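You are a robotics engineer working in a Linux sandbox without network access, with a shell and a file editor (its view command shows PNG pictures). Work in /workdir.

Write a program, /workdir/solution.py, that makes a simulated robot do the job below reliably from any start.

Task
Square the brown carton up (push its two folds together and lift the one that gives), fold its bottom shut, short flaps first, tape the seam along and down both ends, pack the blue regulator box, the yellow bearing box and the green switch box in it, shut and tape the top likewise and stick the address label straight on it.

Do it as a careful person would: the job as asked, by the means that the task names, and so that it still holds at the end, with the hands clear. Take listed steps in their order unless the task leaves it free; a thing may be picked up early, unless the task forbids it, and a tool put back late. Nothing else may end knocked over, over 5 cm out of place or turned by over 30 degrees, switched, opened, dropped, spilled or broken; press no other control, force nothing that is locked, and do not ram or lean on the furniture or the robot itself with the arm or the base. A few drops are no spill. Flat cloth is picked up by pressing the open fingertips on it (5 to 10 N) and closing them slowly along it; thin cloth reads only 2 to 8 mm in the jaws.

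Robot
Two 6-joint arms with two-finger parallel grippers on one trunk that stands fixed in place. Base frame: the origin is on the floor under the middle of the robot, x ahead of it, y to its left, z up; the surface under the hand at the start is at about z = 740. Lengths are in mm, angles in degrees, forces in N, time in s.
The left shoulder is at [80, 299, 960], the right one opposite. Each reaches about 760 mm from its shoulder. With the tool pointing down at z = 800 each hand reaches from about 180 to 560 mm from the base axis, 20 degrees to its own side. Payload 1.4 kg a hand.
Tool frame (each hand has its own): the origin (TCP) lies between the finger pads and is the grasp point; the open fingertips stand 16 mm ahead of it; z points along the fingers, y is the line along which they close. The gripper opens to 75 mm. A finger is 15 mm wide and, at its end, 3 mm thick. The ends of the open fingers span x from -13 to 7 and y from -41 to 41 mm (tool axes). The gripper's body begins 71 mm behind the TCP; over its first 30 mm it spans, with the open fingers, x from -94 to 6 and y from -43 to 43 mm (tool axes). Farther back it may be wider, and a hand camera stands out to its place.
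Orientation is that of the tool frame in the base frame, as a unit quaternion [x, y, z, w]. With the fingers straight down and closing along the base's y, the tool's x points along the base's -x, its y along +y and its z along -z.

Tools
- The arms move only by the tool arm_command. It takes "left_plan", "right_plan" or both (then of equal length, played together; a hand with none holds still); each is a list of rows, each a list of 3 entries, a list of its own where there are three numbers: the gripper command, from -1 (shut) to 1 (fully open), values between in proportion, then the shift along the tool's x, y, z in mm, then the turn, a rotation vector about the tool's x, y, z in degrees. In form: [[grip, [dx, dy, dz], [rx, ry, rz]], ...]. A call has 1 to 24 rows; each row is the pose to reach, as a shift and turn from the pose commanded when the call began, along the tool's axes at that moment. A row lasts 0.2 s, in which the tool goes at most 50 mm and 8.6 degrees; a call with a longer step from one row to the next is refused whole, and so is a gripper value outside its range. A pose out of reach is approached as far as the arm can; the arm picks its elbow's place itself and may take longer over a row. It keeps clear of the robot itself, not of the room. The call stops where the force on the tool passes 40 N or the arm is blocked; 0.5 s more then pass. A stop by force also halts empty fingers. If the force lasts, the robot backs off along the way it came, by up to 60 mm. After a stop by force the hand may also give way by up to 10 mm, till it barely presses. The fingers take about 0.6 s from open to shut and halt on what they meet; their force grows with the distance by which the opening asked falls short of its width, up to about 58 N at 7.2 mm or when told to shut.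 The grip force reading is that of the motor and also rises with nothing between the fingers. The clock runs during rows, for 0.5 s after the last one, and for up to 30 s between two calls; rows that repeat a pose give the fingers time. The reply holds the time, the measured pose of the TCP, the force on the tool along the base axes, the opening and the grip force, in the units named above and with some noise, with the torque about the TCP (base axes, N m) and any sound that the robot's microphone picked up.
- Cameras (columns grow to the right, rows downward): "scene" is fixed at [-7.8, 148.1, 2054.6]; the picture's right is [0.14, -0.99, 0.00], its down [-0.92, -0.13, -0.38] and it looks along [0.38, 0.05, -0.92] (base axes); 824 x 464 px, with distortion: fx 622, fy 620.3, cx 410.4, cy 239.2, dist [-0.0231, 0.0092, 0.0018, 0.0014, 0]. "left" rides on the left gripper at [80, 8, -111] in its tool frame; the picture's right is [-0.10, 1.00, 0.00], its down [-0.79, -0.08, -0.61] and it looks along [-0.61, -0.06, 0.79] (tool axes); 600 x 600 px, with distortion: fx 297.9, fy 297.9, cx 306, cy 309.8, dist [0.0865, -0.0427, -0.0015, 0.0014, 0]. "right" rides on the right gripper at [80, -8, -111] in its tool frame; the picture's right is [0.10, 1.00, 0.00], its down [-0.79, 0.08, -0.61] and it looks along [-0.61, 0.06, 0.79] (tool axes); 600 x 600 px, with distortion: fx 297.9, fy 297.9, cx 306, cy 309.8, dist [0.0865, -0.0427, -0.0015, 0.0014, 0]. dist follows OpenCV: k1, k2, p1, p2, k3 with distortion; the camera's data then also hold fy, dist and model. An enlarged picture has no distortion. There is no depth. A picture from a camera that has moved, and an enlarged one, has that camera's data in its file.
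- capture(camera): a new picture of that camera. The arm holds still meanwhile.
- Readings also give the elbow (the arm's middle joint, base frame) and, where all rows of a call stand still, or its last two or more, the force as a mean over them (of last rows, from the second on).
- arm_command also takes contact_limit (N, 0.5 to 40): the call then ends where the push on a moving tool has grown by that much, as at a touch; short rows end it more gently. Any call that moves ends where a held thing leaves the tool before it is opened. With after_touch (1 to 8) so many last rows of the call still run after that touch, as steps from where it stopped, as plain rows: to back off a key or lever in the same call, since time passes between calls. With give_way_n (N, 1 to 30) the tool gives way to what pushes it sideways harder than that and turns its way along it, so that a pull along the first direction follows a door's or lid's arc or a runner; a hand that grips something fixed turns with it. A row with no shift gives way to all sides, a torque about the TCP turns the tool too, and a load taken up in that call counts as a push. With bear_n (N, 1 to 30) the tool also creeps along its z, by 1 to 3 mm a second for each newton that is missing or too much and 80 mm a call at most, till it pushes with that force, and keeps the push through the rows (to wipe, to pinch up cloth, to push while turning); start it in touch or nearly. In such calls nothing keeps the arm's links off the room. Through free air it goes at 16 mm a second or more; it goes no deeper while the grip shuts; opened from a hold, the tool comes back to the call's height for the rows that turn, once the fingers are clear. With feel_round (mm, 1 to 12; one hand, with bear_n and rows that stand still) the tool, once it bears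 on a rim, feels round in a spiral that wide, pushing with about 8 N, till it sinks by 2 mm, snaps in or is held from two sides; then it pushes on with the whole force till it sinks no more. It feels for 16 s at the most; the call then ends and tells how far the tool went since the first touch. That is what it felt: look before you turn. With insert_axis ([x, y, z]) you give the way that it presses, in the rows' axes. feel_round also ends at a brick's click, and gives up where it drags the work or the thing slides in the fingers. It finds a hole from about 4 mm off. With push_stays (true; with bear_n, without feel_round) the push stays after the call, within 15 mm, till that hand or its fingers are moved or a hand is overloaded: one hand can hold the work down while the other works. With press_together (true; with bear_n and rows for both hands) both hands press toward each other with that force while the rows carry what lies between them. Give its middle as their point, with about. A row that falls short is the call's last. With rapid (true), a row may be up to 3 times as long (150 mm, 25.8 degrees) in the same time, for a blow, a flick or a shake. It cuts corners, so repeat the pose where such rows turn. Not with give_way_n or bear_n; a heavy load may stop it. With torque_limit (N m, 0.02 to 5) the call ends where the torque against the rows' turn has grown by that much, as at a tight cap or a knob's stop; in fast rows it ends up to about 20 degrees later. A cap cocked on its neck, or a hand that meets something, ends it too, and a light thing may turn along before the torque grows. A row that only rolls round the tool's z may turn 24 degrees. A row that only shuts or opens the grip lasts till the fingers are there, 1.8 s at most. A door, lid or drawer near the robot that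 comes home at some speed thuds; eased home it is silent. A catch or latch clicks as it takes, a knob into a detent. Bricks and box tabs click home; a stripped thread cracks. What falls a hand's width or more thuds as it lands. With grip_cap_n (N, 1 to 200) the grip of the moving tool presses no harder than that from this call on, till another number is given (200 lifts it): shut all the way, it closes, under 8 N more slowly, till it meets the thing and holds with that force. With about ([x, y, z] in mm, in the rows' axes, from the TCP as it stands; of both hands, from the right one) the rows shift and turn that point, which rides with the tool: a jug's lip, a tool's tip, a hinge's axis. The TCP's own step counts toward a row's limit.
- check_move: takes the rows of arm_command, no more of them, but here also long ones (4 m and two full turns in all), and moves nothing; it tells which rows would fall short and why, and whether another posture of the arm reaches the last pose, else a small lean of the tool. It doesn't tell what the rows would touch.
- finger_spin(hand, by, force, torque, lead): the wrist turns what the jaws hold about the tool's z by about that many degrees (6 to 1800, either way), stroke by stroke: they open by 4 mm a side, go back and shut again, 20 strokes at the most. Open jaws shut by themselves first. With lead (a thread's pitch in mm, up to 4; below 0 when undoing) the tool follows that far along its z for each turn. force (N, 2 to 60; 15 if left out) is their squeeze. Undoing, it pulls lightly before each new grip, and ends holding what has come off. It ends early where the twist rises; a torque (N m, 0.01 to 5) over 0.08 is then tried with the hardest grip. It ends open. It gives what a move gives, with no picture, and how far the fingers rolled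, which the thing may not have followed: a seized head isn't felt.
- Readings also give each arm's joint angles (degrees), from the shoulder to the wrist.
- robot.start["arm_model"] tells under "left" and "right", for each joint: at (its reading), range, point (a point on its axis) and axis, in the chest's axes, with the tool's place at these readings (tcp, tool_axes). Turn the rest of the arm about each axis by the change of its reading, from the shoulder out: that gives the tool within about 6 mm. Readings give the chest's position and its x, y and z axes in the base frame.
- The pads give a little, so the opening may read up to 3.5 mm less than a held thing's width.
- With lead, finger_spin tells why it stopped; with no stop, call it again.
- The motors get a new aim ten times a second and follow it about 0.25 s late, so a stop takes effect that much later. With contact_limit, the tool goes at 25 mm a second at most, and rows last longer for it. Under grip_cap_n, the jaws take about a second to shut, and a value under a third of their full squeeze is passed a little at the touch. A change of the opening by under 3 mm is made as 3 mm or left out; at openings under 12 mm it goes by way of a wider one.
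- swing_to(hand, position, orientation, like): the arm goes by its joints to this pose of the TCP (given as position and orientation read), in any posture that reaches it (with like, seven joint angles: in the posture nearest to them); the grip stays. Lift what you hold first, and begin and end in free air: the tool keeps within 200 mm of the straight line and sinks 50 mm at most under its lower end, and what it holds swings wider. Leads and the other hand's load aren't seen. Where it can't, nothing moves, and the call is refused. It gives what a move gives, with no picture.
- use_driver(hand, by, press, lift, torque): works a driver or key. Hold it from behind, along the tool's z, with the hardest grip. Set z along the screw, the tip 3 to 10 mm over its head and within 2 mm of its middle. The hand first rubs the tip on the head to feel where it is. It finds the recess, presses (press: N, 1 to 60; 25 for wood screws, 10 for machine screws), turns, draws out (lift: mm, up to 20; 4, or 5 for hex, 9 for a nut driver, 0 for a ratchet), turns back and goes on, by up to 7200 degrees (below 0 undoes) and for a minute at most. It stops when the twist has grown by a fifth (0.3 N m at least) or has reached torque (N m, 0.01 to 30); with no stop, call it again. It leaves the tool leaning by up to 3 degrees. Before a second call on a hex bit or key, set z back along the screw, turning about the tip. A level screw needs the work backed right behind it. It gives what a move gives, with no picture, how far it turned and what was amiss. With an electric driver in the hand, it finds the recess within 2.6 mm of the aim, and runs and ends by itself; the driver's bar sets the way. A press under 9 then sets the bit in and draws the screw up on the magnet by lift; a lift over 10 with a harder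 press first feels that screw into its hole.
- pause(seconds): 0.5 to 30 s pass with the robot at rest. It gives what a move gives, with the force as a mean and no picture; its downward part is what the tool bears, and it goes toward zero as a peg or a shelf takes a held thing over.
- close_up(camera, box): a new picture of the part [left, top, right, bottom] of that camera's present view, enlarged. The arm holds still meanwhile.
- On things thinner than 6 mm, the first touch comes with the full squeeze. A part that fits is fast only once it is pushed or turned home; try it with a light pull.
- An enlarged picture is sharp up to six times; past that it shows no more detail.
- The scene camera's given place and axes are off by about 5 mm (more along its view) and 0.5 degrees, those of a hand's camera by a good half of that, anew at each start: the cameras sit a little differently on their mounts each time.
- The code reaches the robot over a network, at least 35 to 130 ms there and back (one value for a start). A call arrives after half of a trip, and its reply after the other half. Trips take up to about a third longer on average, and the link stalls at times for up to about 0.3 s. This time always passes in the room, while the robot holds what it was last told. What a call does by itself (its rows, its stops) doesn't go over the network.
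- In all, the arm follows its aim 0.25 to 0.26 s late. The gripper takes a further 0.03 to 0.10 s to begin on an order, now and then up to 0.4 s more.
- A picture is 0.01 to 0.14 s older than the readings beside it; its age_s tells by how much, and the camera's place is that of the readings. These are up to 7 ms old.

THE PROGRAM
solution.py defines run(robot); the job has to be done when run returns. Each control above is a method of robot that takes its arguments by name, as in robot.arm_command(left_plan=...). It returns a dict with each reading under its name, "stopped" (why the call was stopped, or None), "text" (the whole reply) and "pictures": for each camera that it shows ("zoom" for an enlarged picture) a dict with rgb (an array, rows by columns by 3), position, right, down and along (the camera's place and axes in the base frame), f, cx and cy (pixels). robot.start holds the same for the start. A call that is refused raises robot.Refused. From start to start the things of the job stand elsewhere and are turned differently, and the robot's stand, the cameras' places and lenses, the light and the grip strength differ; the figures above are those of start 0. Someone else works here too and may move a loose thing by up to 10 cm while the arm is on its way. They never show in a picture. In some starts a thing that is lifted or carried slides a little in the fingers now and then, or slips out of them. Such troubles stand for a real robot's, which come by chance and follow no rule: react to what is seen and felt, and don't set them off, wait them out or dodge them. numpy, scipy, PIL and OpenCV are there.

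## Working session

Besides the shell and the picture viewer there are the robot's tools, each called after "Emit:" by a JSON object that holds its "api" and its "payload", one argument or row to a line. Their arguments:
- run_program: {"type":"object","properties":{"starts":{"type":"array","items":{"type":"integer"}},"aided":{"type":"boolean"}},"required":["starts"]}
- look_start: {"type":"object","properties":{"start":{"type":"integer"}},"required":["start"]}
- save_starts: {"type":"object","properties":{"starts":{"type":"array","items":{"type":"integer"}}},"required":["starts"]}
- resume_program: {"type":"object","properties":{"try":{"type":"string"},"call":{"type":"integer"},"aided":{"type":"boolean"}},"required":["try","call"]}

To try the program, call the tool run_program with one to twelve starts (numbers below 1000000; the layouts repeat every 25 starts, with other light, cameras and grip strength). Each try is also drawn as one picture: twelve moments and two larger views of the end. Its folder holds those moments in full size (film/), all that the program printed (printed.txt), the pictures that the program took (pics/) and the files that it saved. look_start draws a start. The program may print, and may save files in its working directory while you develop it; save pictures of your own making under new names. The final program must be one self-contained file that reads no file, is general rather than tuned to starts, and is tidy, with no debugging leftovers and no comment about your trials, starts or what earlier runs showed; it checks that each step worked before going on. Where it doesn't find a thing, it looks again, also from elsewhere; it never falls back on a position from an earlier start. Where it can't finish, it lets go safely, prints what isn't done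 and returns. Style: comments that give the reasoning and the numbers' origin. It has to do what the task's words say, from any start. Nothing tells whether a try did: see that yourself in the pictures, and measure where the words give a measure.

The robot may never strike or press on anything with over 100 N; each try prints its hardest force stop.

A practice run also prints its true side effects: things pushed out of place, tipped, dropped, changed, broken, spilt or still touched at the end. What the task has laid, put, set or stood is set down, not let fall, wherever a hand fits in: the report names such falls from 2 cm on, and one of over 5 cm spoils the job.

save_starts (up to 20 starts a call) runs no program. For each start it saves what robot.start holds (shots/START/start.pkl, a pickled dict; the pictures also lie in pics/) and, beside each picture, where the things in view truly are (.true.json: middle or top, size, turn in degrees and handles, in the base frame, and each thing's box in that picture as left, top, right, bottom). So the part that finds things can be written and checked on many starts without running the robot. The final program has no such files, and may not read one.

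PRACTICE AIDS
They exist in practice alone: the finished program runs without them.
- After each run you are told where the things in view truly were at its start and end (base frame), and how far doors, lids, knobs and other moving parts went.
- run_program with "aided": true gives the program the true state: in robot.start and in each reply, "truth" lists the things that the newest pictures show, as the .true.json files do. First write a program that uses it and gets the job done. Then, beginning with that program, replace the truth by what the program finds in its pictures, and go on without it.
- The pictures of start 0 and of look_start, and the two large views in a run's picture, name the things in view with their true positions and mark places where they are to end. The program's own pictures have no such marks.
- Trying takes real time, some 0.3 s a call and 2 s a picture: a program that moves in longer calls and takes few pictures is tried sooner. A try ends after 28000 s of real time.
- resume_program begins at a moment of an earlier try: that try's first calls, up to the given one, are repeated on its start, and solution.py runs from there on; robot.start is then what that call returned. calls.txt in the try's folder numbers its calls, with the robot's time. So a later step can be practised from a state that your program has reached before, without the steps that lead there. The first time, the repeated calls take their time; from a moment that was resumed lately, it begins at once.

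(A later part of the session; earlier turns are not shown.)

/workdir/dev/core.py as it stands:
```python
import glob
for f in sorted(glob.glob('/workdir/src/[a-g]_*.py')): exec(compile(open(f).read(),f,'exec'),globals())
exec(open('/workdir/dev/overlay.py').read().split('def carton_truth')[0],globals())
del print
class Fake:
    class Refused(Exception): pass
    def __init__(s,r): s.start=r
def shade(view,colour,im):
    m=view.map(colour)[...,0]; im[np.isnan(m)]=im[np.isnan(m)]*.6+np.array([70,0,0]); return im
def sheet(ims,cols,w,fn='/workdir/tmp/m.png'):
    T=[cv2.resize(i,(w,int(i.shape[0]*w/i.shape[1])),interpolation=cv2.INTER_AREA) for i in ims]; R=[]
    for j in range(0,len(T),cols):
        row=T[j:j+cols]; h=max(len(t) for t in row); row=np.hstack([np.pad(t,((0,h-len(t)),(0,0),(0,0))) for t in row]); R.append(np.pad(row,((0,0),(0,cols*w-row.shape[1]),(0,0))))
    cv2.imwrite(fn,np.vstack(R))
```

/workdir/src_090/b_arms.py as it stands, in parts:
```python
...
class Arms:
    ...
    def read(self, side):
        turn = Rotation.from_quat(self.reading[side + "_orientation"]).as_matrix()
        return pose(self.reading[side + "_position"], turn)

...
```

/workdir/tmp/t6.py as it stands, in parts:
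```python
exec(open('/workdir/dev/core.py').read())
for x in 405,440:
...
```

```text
truly, at the start (base frame, mm): brown carton middle [501.0, 153.0, 742.0], turned -98.0 degrees; blue regulator box middle [536.0, 518.0, 760.0], turned -93.0 degrees; brown carton inside top [457.0, 159.0, 828.0], turned -98.0 degrees; yellow bearing box middle [525.0, 385.0, 755.0], turned -171.0 degrees; green switch box middle [692.0, 131.0, 757.0], turned 57.0 degrees; address label middle [781.0, -52.0, 815.0], turned -90.0 degrees; brown carton left bottom flap middle [417.0, 200.0, 749.0], turned to 0.0 degrees (shut 90.0, open 0.0); brown carton back bottom flap middle [384.0, -2.0, 752.0], turned to 0.0 degrees (shut 90.0, open 0.0); brown carton front bottom flap middle [408.0, 166.0, 742.0], turned to 0.0 degrees (shut 90.0, open 0.0); brown carton left wall middle [506.0, 188.0, 749.0], turned to 2.0 degrees (shut 90.0, open 0.0); brown carton back wall middle [477.0, -15.0, 752.0], turned to 178.0 degrees (shut 90.0, open 0.0); brown carton left top flap middle [595.0, 175.0, 749.0], turned to 0.0 degrees (shut 90.0, open 0.0); brown carton front top flap middle [594.0, 139.0, 742.0], turned to 0.0 degrees (shut 90.0, open 0.0); brown carton back top flap middle [570.0, -29.0, 752.0], turned to 0.0 degrees (shut 90.0, open 0.0)
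truly, at the end (base frame, mm): brown carton middle [491.0, 234.0, 792.0], turned -89.0 degrees; address label middle [359.0, 231.0, 845.0], turned 2.0 degrees; brown carton back top flap middle [361.0, 231.0, 843.0], turned to 90.3 degrees (shut 90.0, open 0.0); brown carton left top flap middle [402.0, 311.0, 838.0], turned to 92.2 degrees (shut 90.0, open 0.0); brown carton back wall middle [317.0, 230.0, 792.0], turned to 90.0 degrees (shut 90.0, open 0.0); brown carton front top flap middle [448.0, 233.0, 843.0], turned to 90.3 degrees (shut 90.0, open 0.0); brown carton right top flap middle [406.0, 153.0, 838.0], turned to 91.1 degrees (shut 90.0, open 0.0); brown carton left wall middle [401.0, 354.0, 792.0], turned to 90.0 degrees (shut 90.0, open 0.0); brown carton right wall middle [407.0, 110.0, 792.0], turned to 90.0 degrees (shut 90.0, open 0.0); red tape gun middle [606.0, -238.0, 769.0], turned 2.0 degrees
truly, parts that move: brown carton left bottom flap turns from 90 (shut) to 0 (open) degrees: 0 at the start, 0 to 153 on the way, 89.7 at the end; brown carton back bottom flap turns from 90 (shut) to 0 (open) degrees: 0 at the start, -13.7 to 90.5 on the way, 90 at the end; brown carton front bottom flap turns from 90 (shut) to 0 (open) degrees: 0 at the start, -1.2 to 90.5 on the way, 90 at the end; brown carton left wall turns from 90 (shut) to 0 (open) degrees: 2 at the start, 2 to 135 on the way, 90 at the end; brown carton back wall turns from 90 (shut) to 0 (open) degrees: 178 at the start, 45 to 178 on the way, 90 at the end; brown carton left top flap turns from 90 (shut) to 0 (open) degrees: 0 at the start, -1 to 153 on the way, 92.2 at the end; brown carton front top flap turns from 90 (shut) to 0 (open) degrees: 0 at the start, 0 to 90.5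 on the way, 90.3 at the end; brown carton back top flap turns from 90 (shut) to 0 (open) degrees: 0 at the start, -1.6 to 90.5 on the way, 90.3 at the end

start 125: the program ran to its end; ended at 1436 s after 797 calls; force stops 0; side effects: none; picture: runs/090_start125/film.png
truly, at the start (base frame, mm): brown carton middle [455.0, 175.0, 742.0], turned -90.0 degrees; blue regulator box middle [582.0, 418.0, 760.0], turned 102.0 degrees; brown carton inside top [410.0, 175.0, 828.0], turned -90.0 degrees; yellow bearing box middle [358.0, 490.0, 755.0], turned -133.0 degrees; green switch box middle [677.0, 339.0, 757.0], turned 87.0 degrees; address label middle [690.0, -60.0, 815.0], turned -90.0 degrees; brown carton back bottom flap middle [361.0, 5.0, 752.0], turned to 0.0 degrees (shut 90.0, open 0.0); brown carton right bottom flap middle [365.0, -30.0, 745.0], turned to -0.0 degrees (shut 90.0, open 0.0); brown carton left bottom flap middle [365.0, 210.0, 749.0], turned to 0.0 degrees (shut 90.0, open 0.0); brown carton back wall middle [455.0, 5.0, 752.0], turned to 178.0 degrees (shut 90.0, open 0.0); brown carton front bottom flap middle [361.0, 175.0, 742.0], turned to 0.0 degrees (shut 90.0, open 0.0); brown carton left wall middle [455.0, 210.0, 749.0], turned to 2.0 degrees (shut 90.0, open 0.0); brown carton back top flap middle [549.0, 5.0, 752.0], turned to 0.0 degrees (shut 90.0, open 0.0); red tape gun middle [499.0, -246.0, 769.0], turned 10.0 degrees; brown carton left top flap middle [545.0, 210.0, 749.0], turned to 0.0 degrees (shut 90.0, open 0.0); brown carton front top flap middle [549.0, 175.0, 742.0], turned to 0.0 degrees (shut 90.0, open 0.0)
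truly, at the end (base frame, mm): brown carton middle [487.0, 236.0, 792.0], turned -89.0 degrees; address label middle [353.0, 230.0, 845.0], turned 3.0 degrees; brown carton back top flap middle [356.0, 230.0, 843.0], turned to 90.2 degrees (shut 90.0, open 0.0); brown carton left top flap middle [399.0, 311.0, 838.0], turned to 91.7 degrees (shut 90.0, open 0.0); brown carton back wall middle [313.0, 229.0, 792.0], turned to 90.9 degrees (shut 90.0, open 0.0); brown carton front top flap middle [444.0, 235.0, 843.0], turned to 90.3 degrees (shut 90.0, open 0.0); brown carton right top flap middle [401.0, 154.0, 839.0], turned to 90.2 degrees (shut 90.0, open 0.0); brown carton left wall middle [397.0, 354.0, 792.0], turned to 89.1 degrees (shut 90.0, open 0.0); brown carton right wall middle [403.0, 111.0, 792.0], turned to 89.1 degrees (shut 90.0, open 0.0); red tape gun middle [502.0, -250.0, 769.0], turned 10.0 degrees
truly, parts that move: brown carton back bottom flap turns from 90 (shut) to 0 (open) degrees: 0 at the start, -13.3 to 90.4 on the way, 90 at the end; brown carton right bottom flap turns from 90 (shut) to 0 (open) degrees: -0 at the start, -0 to 149.6 on the way, 89.7 at the end; brown carton left bottom flap turns from 90 (shut) to 0 (open) degrees: 0 at the start, 0 to 153.1 on the way, 89.7 at the end; brown carton back wall turns from 90 (shut) to 0 (open) degrees: 178 at the start, 45 to 178 on the way, 90.9 at the end; brown carton front bottom flap turns from 90 (shut) to 0 (open) degrees: 0 at the start, 0 to 90.4 on the way, 90 at the end; brown carton left wall turns from 90 (shut) to 0 (open) degrees: 2 at the start, 2 to 135 on the way, 89.1 at the end; brown carton back top flap turns from 90 (shut) to 0 (open) degrees: 0 at the start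, -1.8 to 90.4 on the way, 90.2 at the end; brown carton left top flap turns from 90 (shut) to 0 (open) degrees: 0 at the start, 0 to 152.3 on the way, 91.7 at the end

start 128: the program ran to its end; ended at 1437 s after 835 calls; force stops 0; side effects: none; picture: runs/090_start128/film.png
truly, at the start (base frame, mm): brown carton middle [405.0, 175.0, 742.0], turned -90.0 degrees; blue regulator box middle [434.0, 361.0, 760.0], turned -102.0 degrees; brown carton inside top [360.0, 175.0, 828.0], turned -90.0 degrees; yellow bearing box middle [611.0, 244.0, 755.0], turned 71.0 degrees; green switch box middle [613.0, 419.0, 757.0], turned 91.0 degrees; address label middle [640.0, -60.0, 815.0], turned -90.0 degrees; brown carton back bottom flap middle [311.0, 5.0, 752.0], turned to 0.0 degrees (shut 90.0, open 0.0); brown carton back wall middle [405.0, 5.0, 752.0], turned to 178.0 degrees (shut 90.0, open 0.0); brown carton left bottom flap middle [315.0, 210.0, 749.0], turned to 0.0 degrees (shut 90.0, open 0.0); brown carton left wall middle [405.0, 210.0, 749.0], turned to 2.0 degrees (shut 90.0, open 0.0); brown carton front bottom flap middle [311.0, 175.0, 742.0], turned to 0.0 degrees (shut 90.0, open 0.0); brown carton left top flap middle [495.0, 210.0, 749.0], turned to 0.0 degrees (shut 90.0, open 0.0); brown carton back top flap middle [499.0, 5.0, 752.0], turned to 0.0 degrees (shut 90.0, open 0.0); brown carton front top flap middle [499.0, 175.0, 742.0], turned to 0.0 degrees (shut 90.0, open 0.0); red tape gun middle [449.0, -246.0, 769.0], turned 10.0 degrees; boxed table fan middle [455.0, 725.0, 820.0], turned -90.0 degrees
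truly, at the end (base frame, mm): brown carton middle [501.0, 221.0, 792.0], turned -90.0 degrees; address label middle [370.0, 222.0, 845.0], turned 0.0 degrees; brown carton back top flap middle [370.0, 218.0, 843.0], turned to 90.2 degrees (shut 90.0, open 0.0); brown carton left top flap middle [415.0, 298.0, 838.0], turned to 91.9 degrees (shut 90.0, open 0.0); brown carton back wall middle [327.0, 218.0, 792.0], turned to 91.1 degrees (shut 90.0, open 0.0); brown carton front top flap middle [457.0, 221.0, 843.0], turned to 90.3 degrees (shut 90.0, open 0.0); brown carton right top flap middle [413.0, 141.0, 839.0], turned to 90.5 degrees (shut 90.0, open 0.0); brown carton left wall middle [414.0, 341.0, 792.0], turned to 88.9 degrees (shut 90.0, open 0.0); brown carton back bottom flap middle [370.0, 218.0, 742.0], turned to 90.0 degrees (shut 90.0, open 0.0); brown carton right wall middle [413.0, 98.0, 792.0], turned to 88.9 degrees (shut 90.0, open 0.0); red tape gun middle [446.0, -252.0, 769.0], turned 10.0 degrees
truly, parts that move: brown carton back bottom flap turns from 90 (shut) to 0 (open) degrees: 0 at the start, -13.1 to 90.4 on the way, 90 at the end; brown carton back wall turns from 90 (shut) to 0 (open) degrees: 178 at the start, 45 to 178 on the way, 91.1 at the end; brown carton left bottom flap turns from 90 (shut) to 0 (open) degrees: 0 at the start, 0 to 152.6 on the way, 89.7 at the end; brown carton left wall turns from 90 (shut) to 0 (open) degrees: 2 at the start, 2 to 135 on the way, 88.9 at the end; brown carton front bottom flap turns from 90 (shut) to 0 (open) degrees: 0 at the start, -1.4 to 90.4 on the way, 90 at the end; brown carton left top flap turns from 90 (shut) to 0 (open) degrees: 0 at the start, -0.8 to 152.8 on the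 way, 91.9 at the end; brown carton back top flap turns from 90 (shut) to 0 (open) degrees: 0 at the start, -1.5 to 90.4 on the way, 90.2 at the end; brown carton front top flap turns from 90 (shut) to 0 (open) degrees: 0 at the start, -0.4 to 90.4 on the way, 90.3 at the end
```

```bash
cd /workdir; tail -75 runs/090_start114/calls.txt | cut -c1-170; ls runs/090_start114/pics | tail -40; ls runs/090_start123/pics | head -70; ls runs/090_start123
```

```text
728 1304.3 s arm_command
729 1304.5 s close_up
730 1304.6 s capture
731 1304.8 s capture
732 1305.9 s arm_command
733 1306.8 s arm_command
734 1308.4 s arm_command
735 1309.3 s arm_command
736 1315.7 s arm_command
737 1317.3 s arm_command
738 1322.8 s arm_command
739 1323.8 s arm_command
740 1329.3 s arm_command
741 1334.7 s arm_command
742 1334.8 s close_up
743 1335.0 s capture
744 1335.2 s close_up
745 1335.4 s capture
746 1341.3 s arm_command
747 1344.5 s arm_command
748 1347.7 s arm_command
749 1347.8 s capture
750 1351.0 s arm_command
751 1352.2 s arm_command
752 1352.4 s close_up
753 1352.5 s capture
754 1354.3 s arm_command
755 1355.2 s arm_command
756 1358.6 s arm_command
757 1361.3 s arm_command
758 1363.9 s arm_command
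759 1365.8 s arm_command
760 1368.8 s arm_command
761 1370.5 s arm_command
762 1376.0 s arm_command
763 1379.4 s arm_command
764 1380.4 s arm_command
765 1386.0 s arm_command
766 1388.2 s arm_command
767 1388.4 s close_up
768 1388.5 s capture
769 1388.7 s capture
770 1389.1 s close_up
771 1389.2 s capture
772 1389.4 s capture
773 1394.5 s arm_command
774 1394.7 s close_up
775 1394.8 s capture
776 1394.9 s capture
777 1397.3 s arm_command
778 1397.4 s close_up
779 1397.5 s capture
780 1397.7 s capture
781 1401.3 s arm_command
782 1401.4 s close_up
783 1401.8 s capture
784 1401.9 s capture
785 1402.3 s close_up
786 1407.9 s arm_command
787 1411.3 s arm_command
788 1411.5 s close_up
789 1411.6 s capture
790 1412.6 s arm_command
791 1414.2 s arm_command
792 1415.0 s arm_command
793 1416.9 s arm_command
794 1418.3 s arm_command
795 1422.8 s arm_command
796 1424.8 s arm_command
797 1426.6 s arm_command
798 1427.8 s arm_command
799 1432.3 s arm_command
800 1432.5 s close_up
801 1432.6 s capture
802 1437.7 s arm_command
826_zoom.json
826_zoom.png
827_left.json
827_left.png
828_right.json
828_right.png
829_zoom.json
829_zoom.png
830_left.json
830_left.png
831_right.json
831_right.png
833_zoom.json
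833_zoom.png
834_left.json
834_left.png
835_right.json
835_right.png
837_zoom.json
837_zoom.png
838_left.json
838_left.png
839_right.json
839_right.png
841_zoom.json
841_zoom.png
842_left.json
842_left.png
843_right.json
843_right.png
844_zoom.json
844_zoom.png
847_zoom.json
847_zoom.png
848_right.json
848_right.png
860_zoom.json
860_zoom.png
861_right.json
861_right.png
000_left.json
000_left.png
000_right.json
000_right.png
000_scene.json
000_scene.png
006_zoom.json
006_zoom.png
007_left.json
007_left.png
008_right.json
008_right.png
009_zoom.json
009_zoom.png
011_left.json
011_left.png
012_right.json
012_right.png
014_left.json
014_left.png
015_right.json
015_right.png
018_left.json
018_left.png
019_right.json
019_right.png
021_left.json
021_left.png
022_right.json
022_right.png
027_left.json
027_left.png
028_right.json
028_right.png
030_left.json
030_left.png
031_right.json
031_right.png
034_left.json
034_left.png
035_right.json
035_right.png
037_zoom.json
037_zoom.png
038_left.json
038_left.png
039_right.json
039_right.png
042_left.json
042_left.png
043_right.json
043_right.png
045_left.json
045_left.png
046_right.json
046_right.png
049_left.json
049_left.png
050_right.json
050_right.png
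055_left.json
055_left.png
056_right.json
056_right.png
058_left.json
058_left.png
059_right.json
059_right.png
062_left.json
062_left.png
calls.txt
film
film.png
pics
printed.txt
solution.py
```

View /workdir/runs/090_start123/film.png

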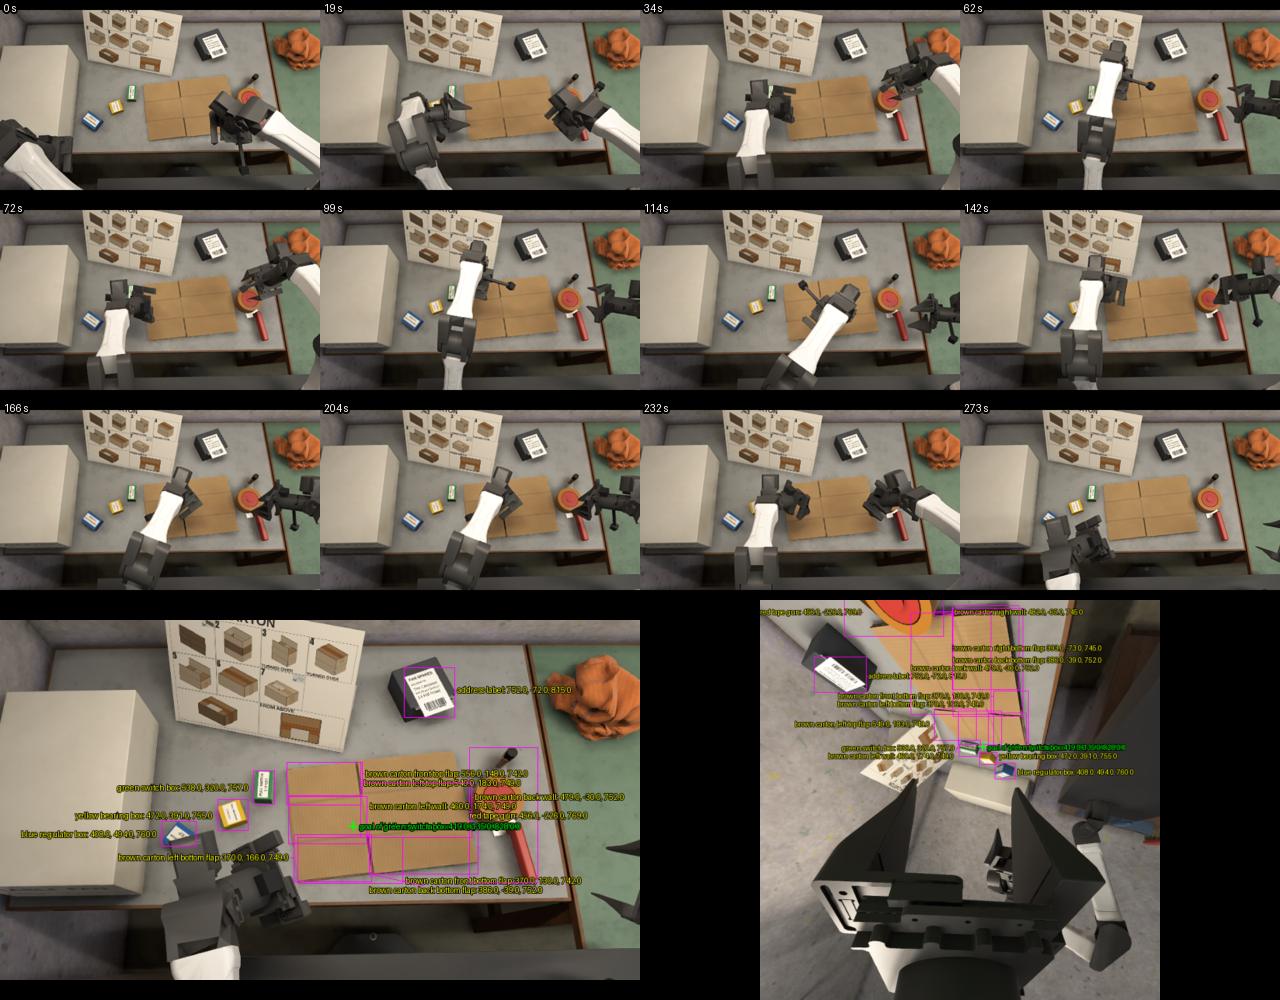

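```bash
cd /workdir; cat runs/090_start123/pics/011_left.json | head -c 1500; echo; ls runs/090_start114/pics | grep png | tail -32 | tr '\n' ' '; python3 - <<'E'
exec(open('/workdir/dev/core.py').read())
fs=sorted(glob.glob('/workdir/runs/090_start114/pics/*.png'))[-34:-10]
ims=[]
for f in fs:
    im=cv2.imread(f); cv2.putText(im,f.split('/')[-1],(10,40),0,1.2,(0,255,0),3); ims.append(im)
sheet(ims,6,320)
E
```

```text
{"position": [237.7, 394.4, 1054.8], "right": [0.911, 0.2705, 0.3113], "down": [-0.2722, -0.1726, 0.9467], "along": [0.3098, -0.9471, -0.0836], "f": 297.9, "cx": 306.0, "cy": 309.8, "fy": 297.9, "dist": [0.0865, -0.0427, -0.0015, 0.0014, 0], "model": "radial", "age_s": 0.091}
783_left.png 784_right.png 787_zoom.png 788_left.png 789_right.png 800_zoom.png 801_left.png 802_zoom.png 803_left.png 808_left.png 811_zoom.png 812_left.png 826_zoom.png 827_left.png 828_right.png 829_zoom.png 830_left.png 831_right.png 833_zoom.png 834_left.png 835_right.png 837_zoom.png 838_left.png 839_right.png 841_zoom.png 842_left.png 843_right.png 844_zoom.png 847_zoom.png 848_right.png 860_zoom.png 861_right.png 
```

View /workdir/tmp/m.png

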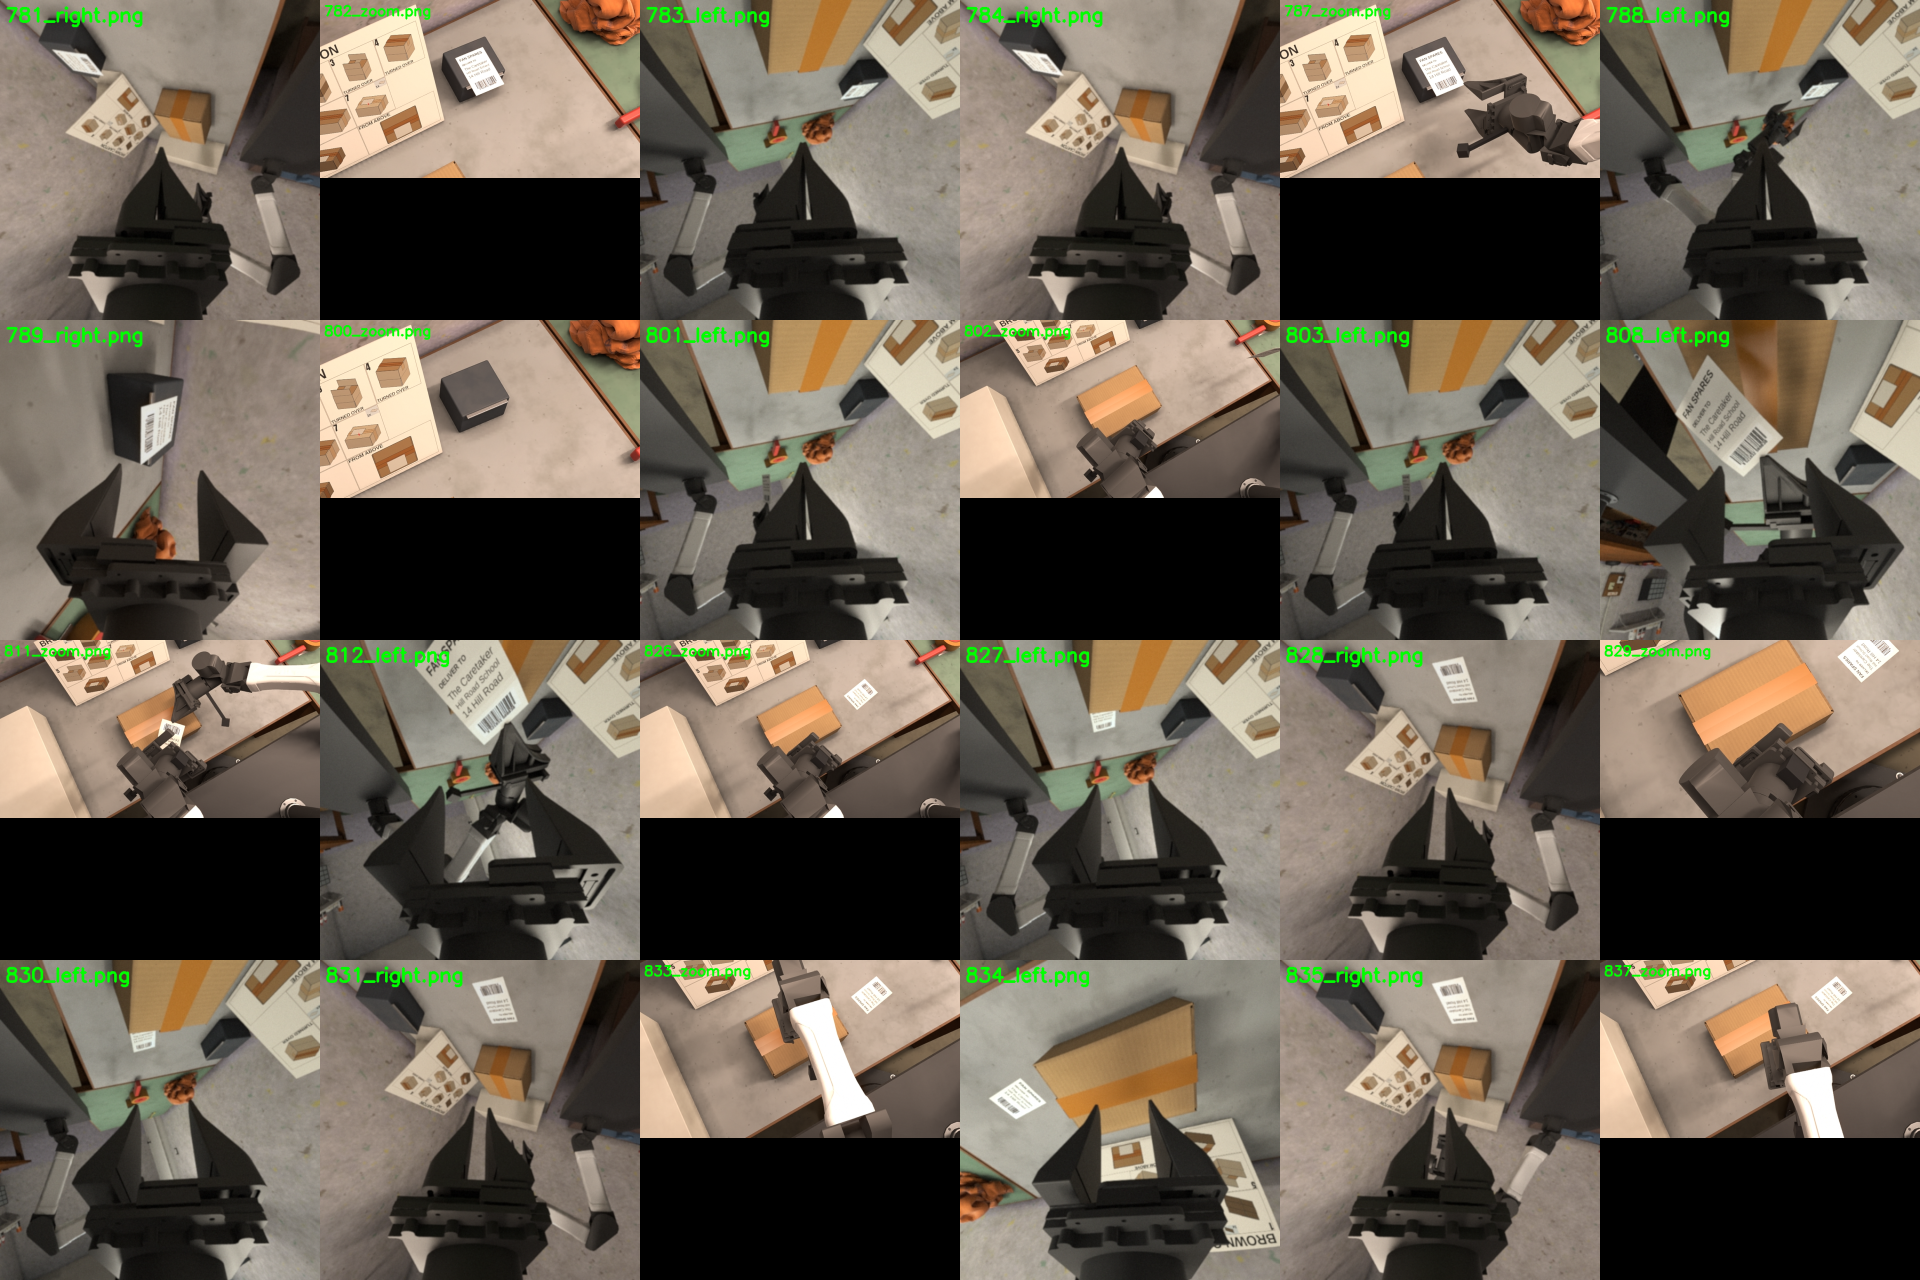

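```bash
cd /workdir; ls; cat dev/build.sh; wc -l src/*.py solution.py
```

```text
__pycache__
dev
pics
runs
shots
solution.py
src
src_077
src_079
src_081
src_082
src_084
src_085
src_090
start0
tmp
#!/bin/bash
# build.sh            -> final solution.py ; build.sh 'dict(until=5)' [extra.py] -> dev build
cd /workdir; cat src/[a-g]_*.py > solution.py
if [ -n "$1" ]; then cat dev/overlay.py >> solution.py; echo "OPT.update($1)" >> solution.py; [ -n "$2" ] && cat $2 >> solution.py; fi
python3 -m py_compile solution.py && python3 -m pyflakes solution.py 2>/dev/null | grep -v "imported but unused\|redefinition" | head
   120 src/a_geometry.py
   335 src/b_arms.py
   381 src/c_vision.py
   248 src/d_things.py
   159 src/e_job.py
   870 src/f_steps.py
    40 src/g_run.py
  2153 solution.py
  4306 total
```

```bash
cd /workdir; sed -n 1,110p src/f_steps.py; echo ......; grep -n "^def \|^class " src/f_steps.py
```

```text
# ---------------------------------------------------------------------------- getting ready
# A step looks first and returns True if its aim is reached. Otherwise it acts, and `Job.do`
# calls it again.

# Camera place, point looked at and roll for the left hand, mirrored for the right one. Of the
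# poses in reach, these leave the least doubt about the fingertips: about 1.3 mm.
CALIBRATION_POSES = (((370, 220, 940), (460, 70), 0), ((290, 320, 990), (520, -130), -120),
                     ((460, 90, 1020), (500, 140), -20), ((450, 380, 940), (550, 20), 40),
                     ((430, 180, 1080), (420, 170), 0), ((340, 300, 910), (550, -50), -20))


def find_carton(job):
    job.arms.rest()
    return job.find(job.carton, radius=450, turn=70)


def calibrate(job):
    """Fit cameras and joint offsets to the flat carton's outline, seen from many postures."""
    def posture(side, eye, target, roll):
        mirror = np.array([1, SIGN[side], 1])
        return looking(eye * mirror, (*target, TABLE) * mirror, roll * SIGN[side])

    arms, carton = job.arms, job.look()
    before = job.seen
    views = []
    for left, right in zip(CALIBRATION_POSES, CALIBRATION_POSES[::-1]):
        arms.travel(left=posture("left", *left), right=posture("right", *right),
                    jaws=both(lambda side: 75))
        views += [job.picture(side) for side in SIDES]
    place = carton.frame
    if gap(place, job.look().frame)[0] > 8:
        raise Setback("the carton was moved meanwhile")
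    support, values = fit(carton, carton.values, before + views, calibrate=True)
    if support < carton.enough:
        raise Setback("the pictures of the carton disagree")
    carton.values = values
    if job.edge is None:
        for view in views:
            view.hide_behind(*carton.block(), TABLE)
        job.edge = table_edge(views)
    if abs(yaw_of(job.edge)) > 20:  # the places where the work is done would not all be on it
        raise Unfinished("the table, which does not stand square before the robot")
    return True


def find_tools(job):
    job.find(job.label, radius=560, turn=60)
    job.gun_home = job.find(job.gun, radius=620, turn=180).frame
    return True


# ---------------------------------------------------------------------------- handling the tape gun

def gun_grasp(x, z, backward=False, lean=0):
    return pose((x, -17, z), rot(Y, -lean) @ axes(-Z, X if backward else -X))


# The right wrist can hold the gun upright over the seam only with the backward grasp, and reaches
# that grasp only when the nose points to the right. So the gun waits that way, beside the work.
TAPING_GRASP = gun_grasp(-34, -5, backward=True, lean=9)
GUN_PARK = spot(430, -470, -90, Gun().height)
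# For merely moving it. All keep the fingers' sides clear of the roll, and all reach the park.
CARRYING_GRASPS = ([gun_grasp(-66, -3, False, lean) for lean in (0, 15, 30)]
                   + [gun_grasp(-40, -3, True, lean) for lean in (0, -12, -24)])


def holding_gun(job, G, *loads):
    """The command that holds the gun at G against its weight and other loads."""
    weight = at(G, Gun.MASS_CENTRE), -Gun.WEIGHT * Z
    return bearing("right", G @ job.held["right"][1], weight, *loads)


def grip(job, side, thing, grasp, opening, force, height):
    """Take a thing that lies on the table, with a last look at it from just above."""
    arms = job.arms
    planned = thing.frame
    arms.travel(jaws={side: opening}, **{side: leaned(side, raised(planned @ grasp, height))})
    if not job.sight(thing) or (np.array(gap(planned, thing.frame)) > (20, 10)).any():
        raise Setback(f"the {thing.name} has been moved")
    arms.move(**{side: leaned(side, raised(thing.frame @ grasp, height - 10))})
    arms.settle(side, thing.frame @ grasp, speed=70)
    if abs(arms.fingers(side, 0, force) - thing.width) > 7:
        arms.fingers(side, opening)
        raise Setback(f"the jaws did not get the {thing.name}")
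    job.take(side, thing, grasp)


def take_gun(job, grasp):
    grip(job, "right", job.gun, grasp, 50, 200, 70)
    job.arms.move(right=holding_gun(job, raised(job.gun.frame, 45)), speed=100)


def put_gun(job, G):
    arms, grasp = job.arms, job.held["right"][1]
    arms.travel(right=holding_gun(job, raised(G, 45)))
    arms.move(right=[holding_gun(job, raised(G, 15)), holding_gun(job, G), G @ grasp], speed=60)
    job.let_go("right", 50)
    arms.move(right=leaned("right", raised(G @ grasp, 70)))


def gun_is_at(job, G):
    """Look for the gun, either side up, and tell whether it lies at G."""
    job.arms.rest("right")
    job.gun = job.find(job.gun, Gun(not job.gun.upside_down, job.gun.values), radius=200, turn=180)
    distance, angle = gap(job.gun.frame, G)
    return distance < 25 and angle < 10


......
14:def find_carton(job):
19:def calibrate(job):
48:def find_tools(job):
56:def gun_grasp(x, z, backward=False, lean=0):
69:def holding_gun(job, G, *loads):
75:def grip(job, side, thing, grasp, opening, force, height):
90:def take_gun(job, grasp):
95:def put_gun(job, G):
103:def gun_is_at(job, G):
111:def carry_gun(job, G):
125:def move_gun(job, G):
133:def right_gun(job):
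142:def turn_gun_over(job):
164:def put_away(job, side):
178:def drag_flat(job):
208:def stop_finger(F, lean=45, aside=0, height=0):
216:def open_up(job):
267:def astride(F, corner, dip, half=30):
278:def square_up(job):
310:def stand_up(job):
358:def clamp(side, K, half, gap=0, force=0, bear=0, pitch=None, lean=25):
368:def place(job, x, y, yaw, room=100, slack=15):
403:def tumble(job):
442:def edge_force(inward, angle, stiffness):
456:def on_edge(side, carton, flap, angle, share=1, height=0, yaw=0, lane=0):
472:def fold_short_flaps(job):
501:def fold_long_flap(job, flap):
532:def holder(S, height, force=0, across=0):
540:def hold_shut(job, carton):
558:def run_gun(job, S):
614:def tape_seen(job):
635:def tape(job):
659:def find_boxes(job):
665:def find_box(job, box):
671:def packing_place(job):
677:def surroundings(job, box, place):
684:def box_grasp(job, box, place):
704:def draw_nearer(job, box):
724:def take_box(job, box, grasp):
732:def put_box_down(job):
749:def fetch(job, box):
761:def pack(job, box, lane, floor):
793:def at_label(L, along, height):
801:def peel_label(job):
824:def label_offset(job, S):
841:def stick_label(job):
```

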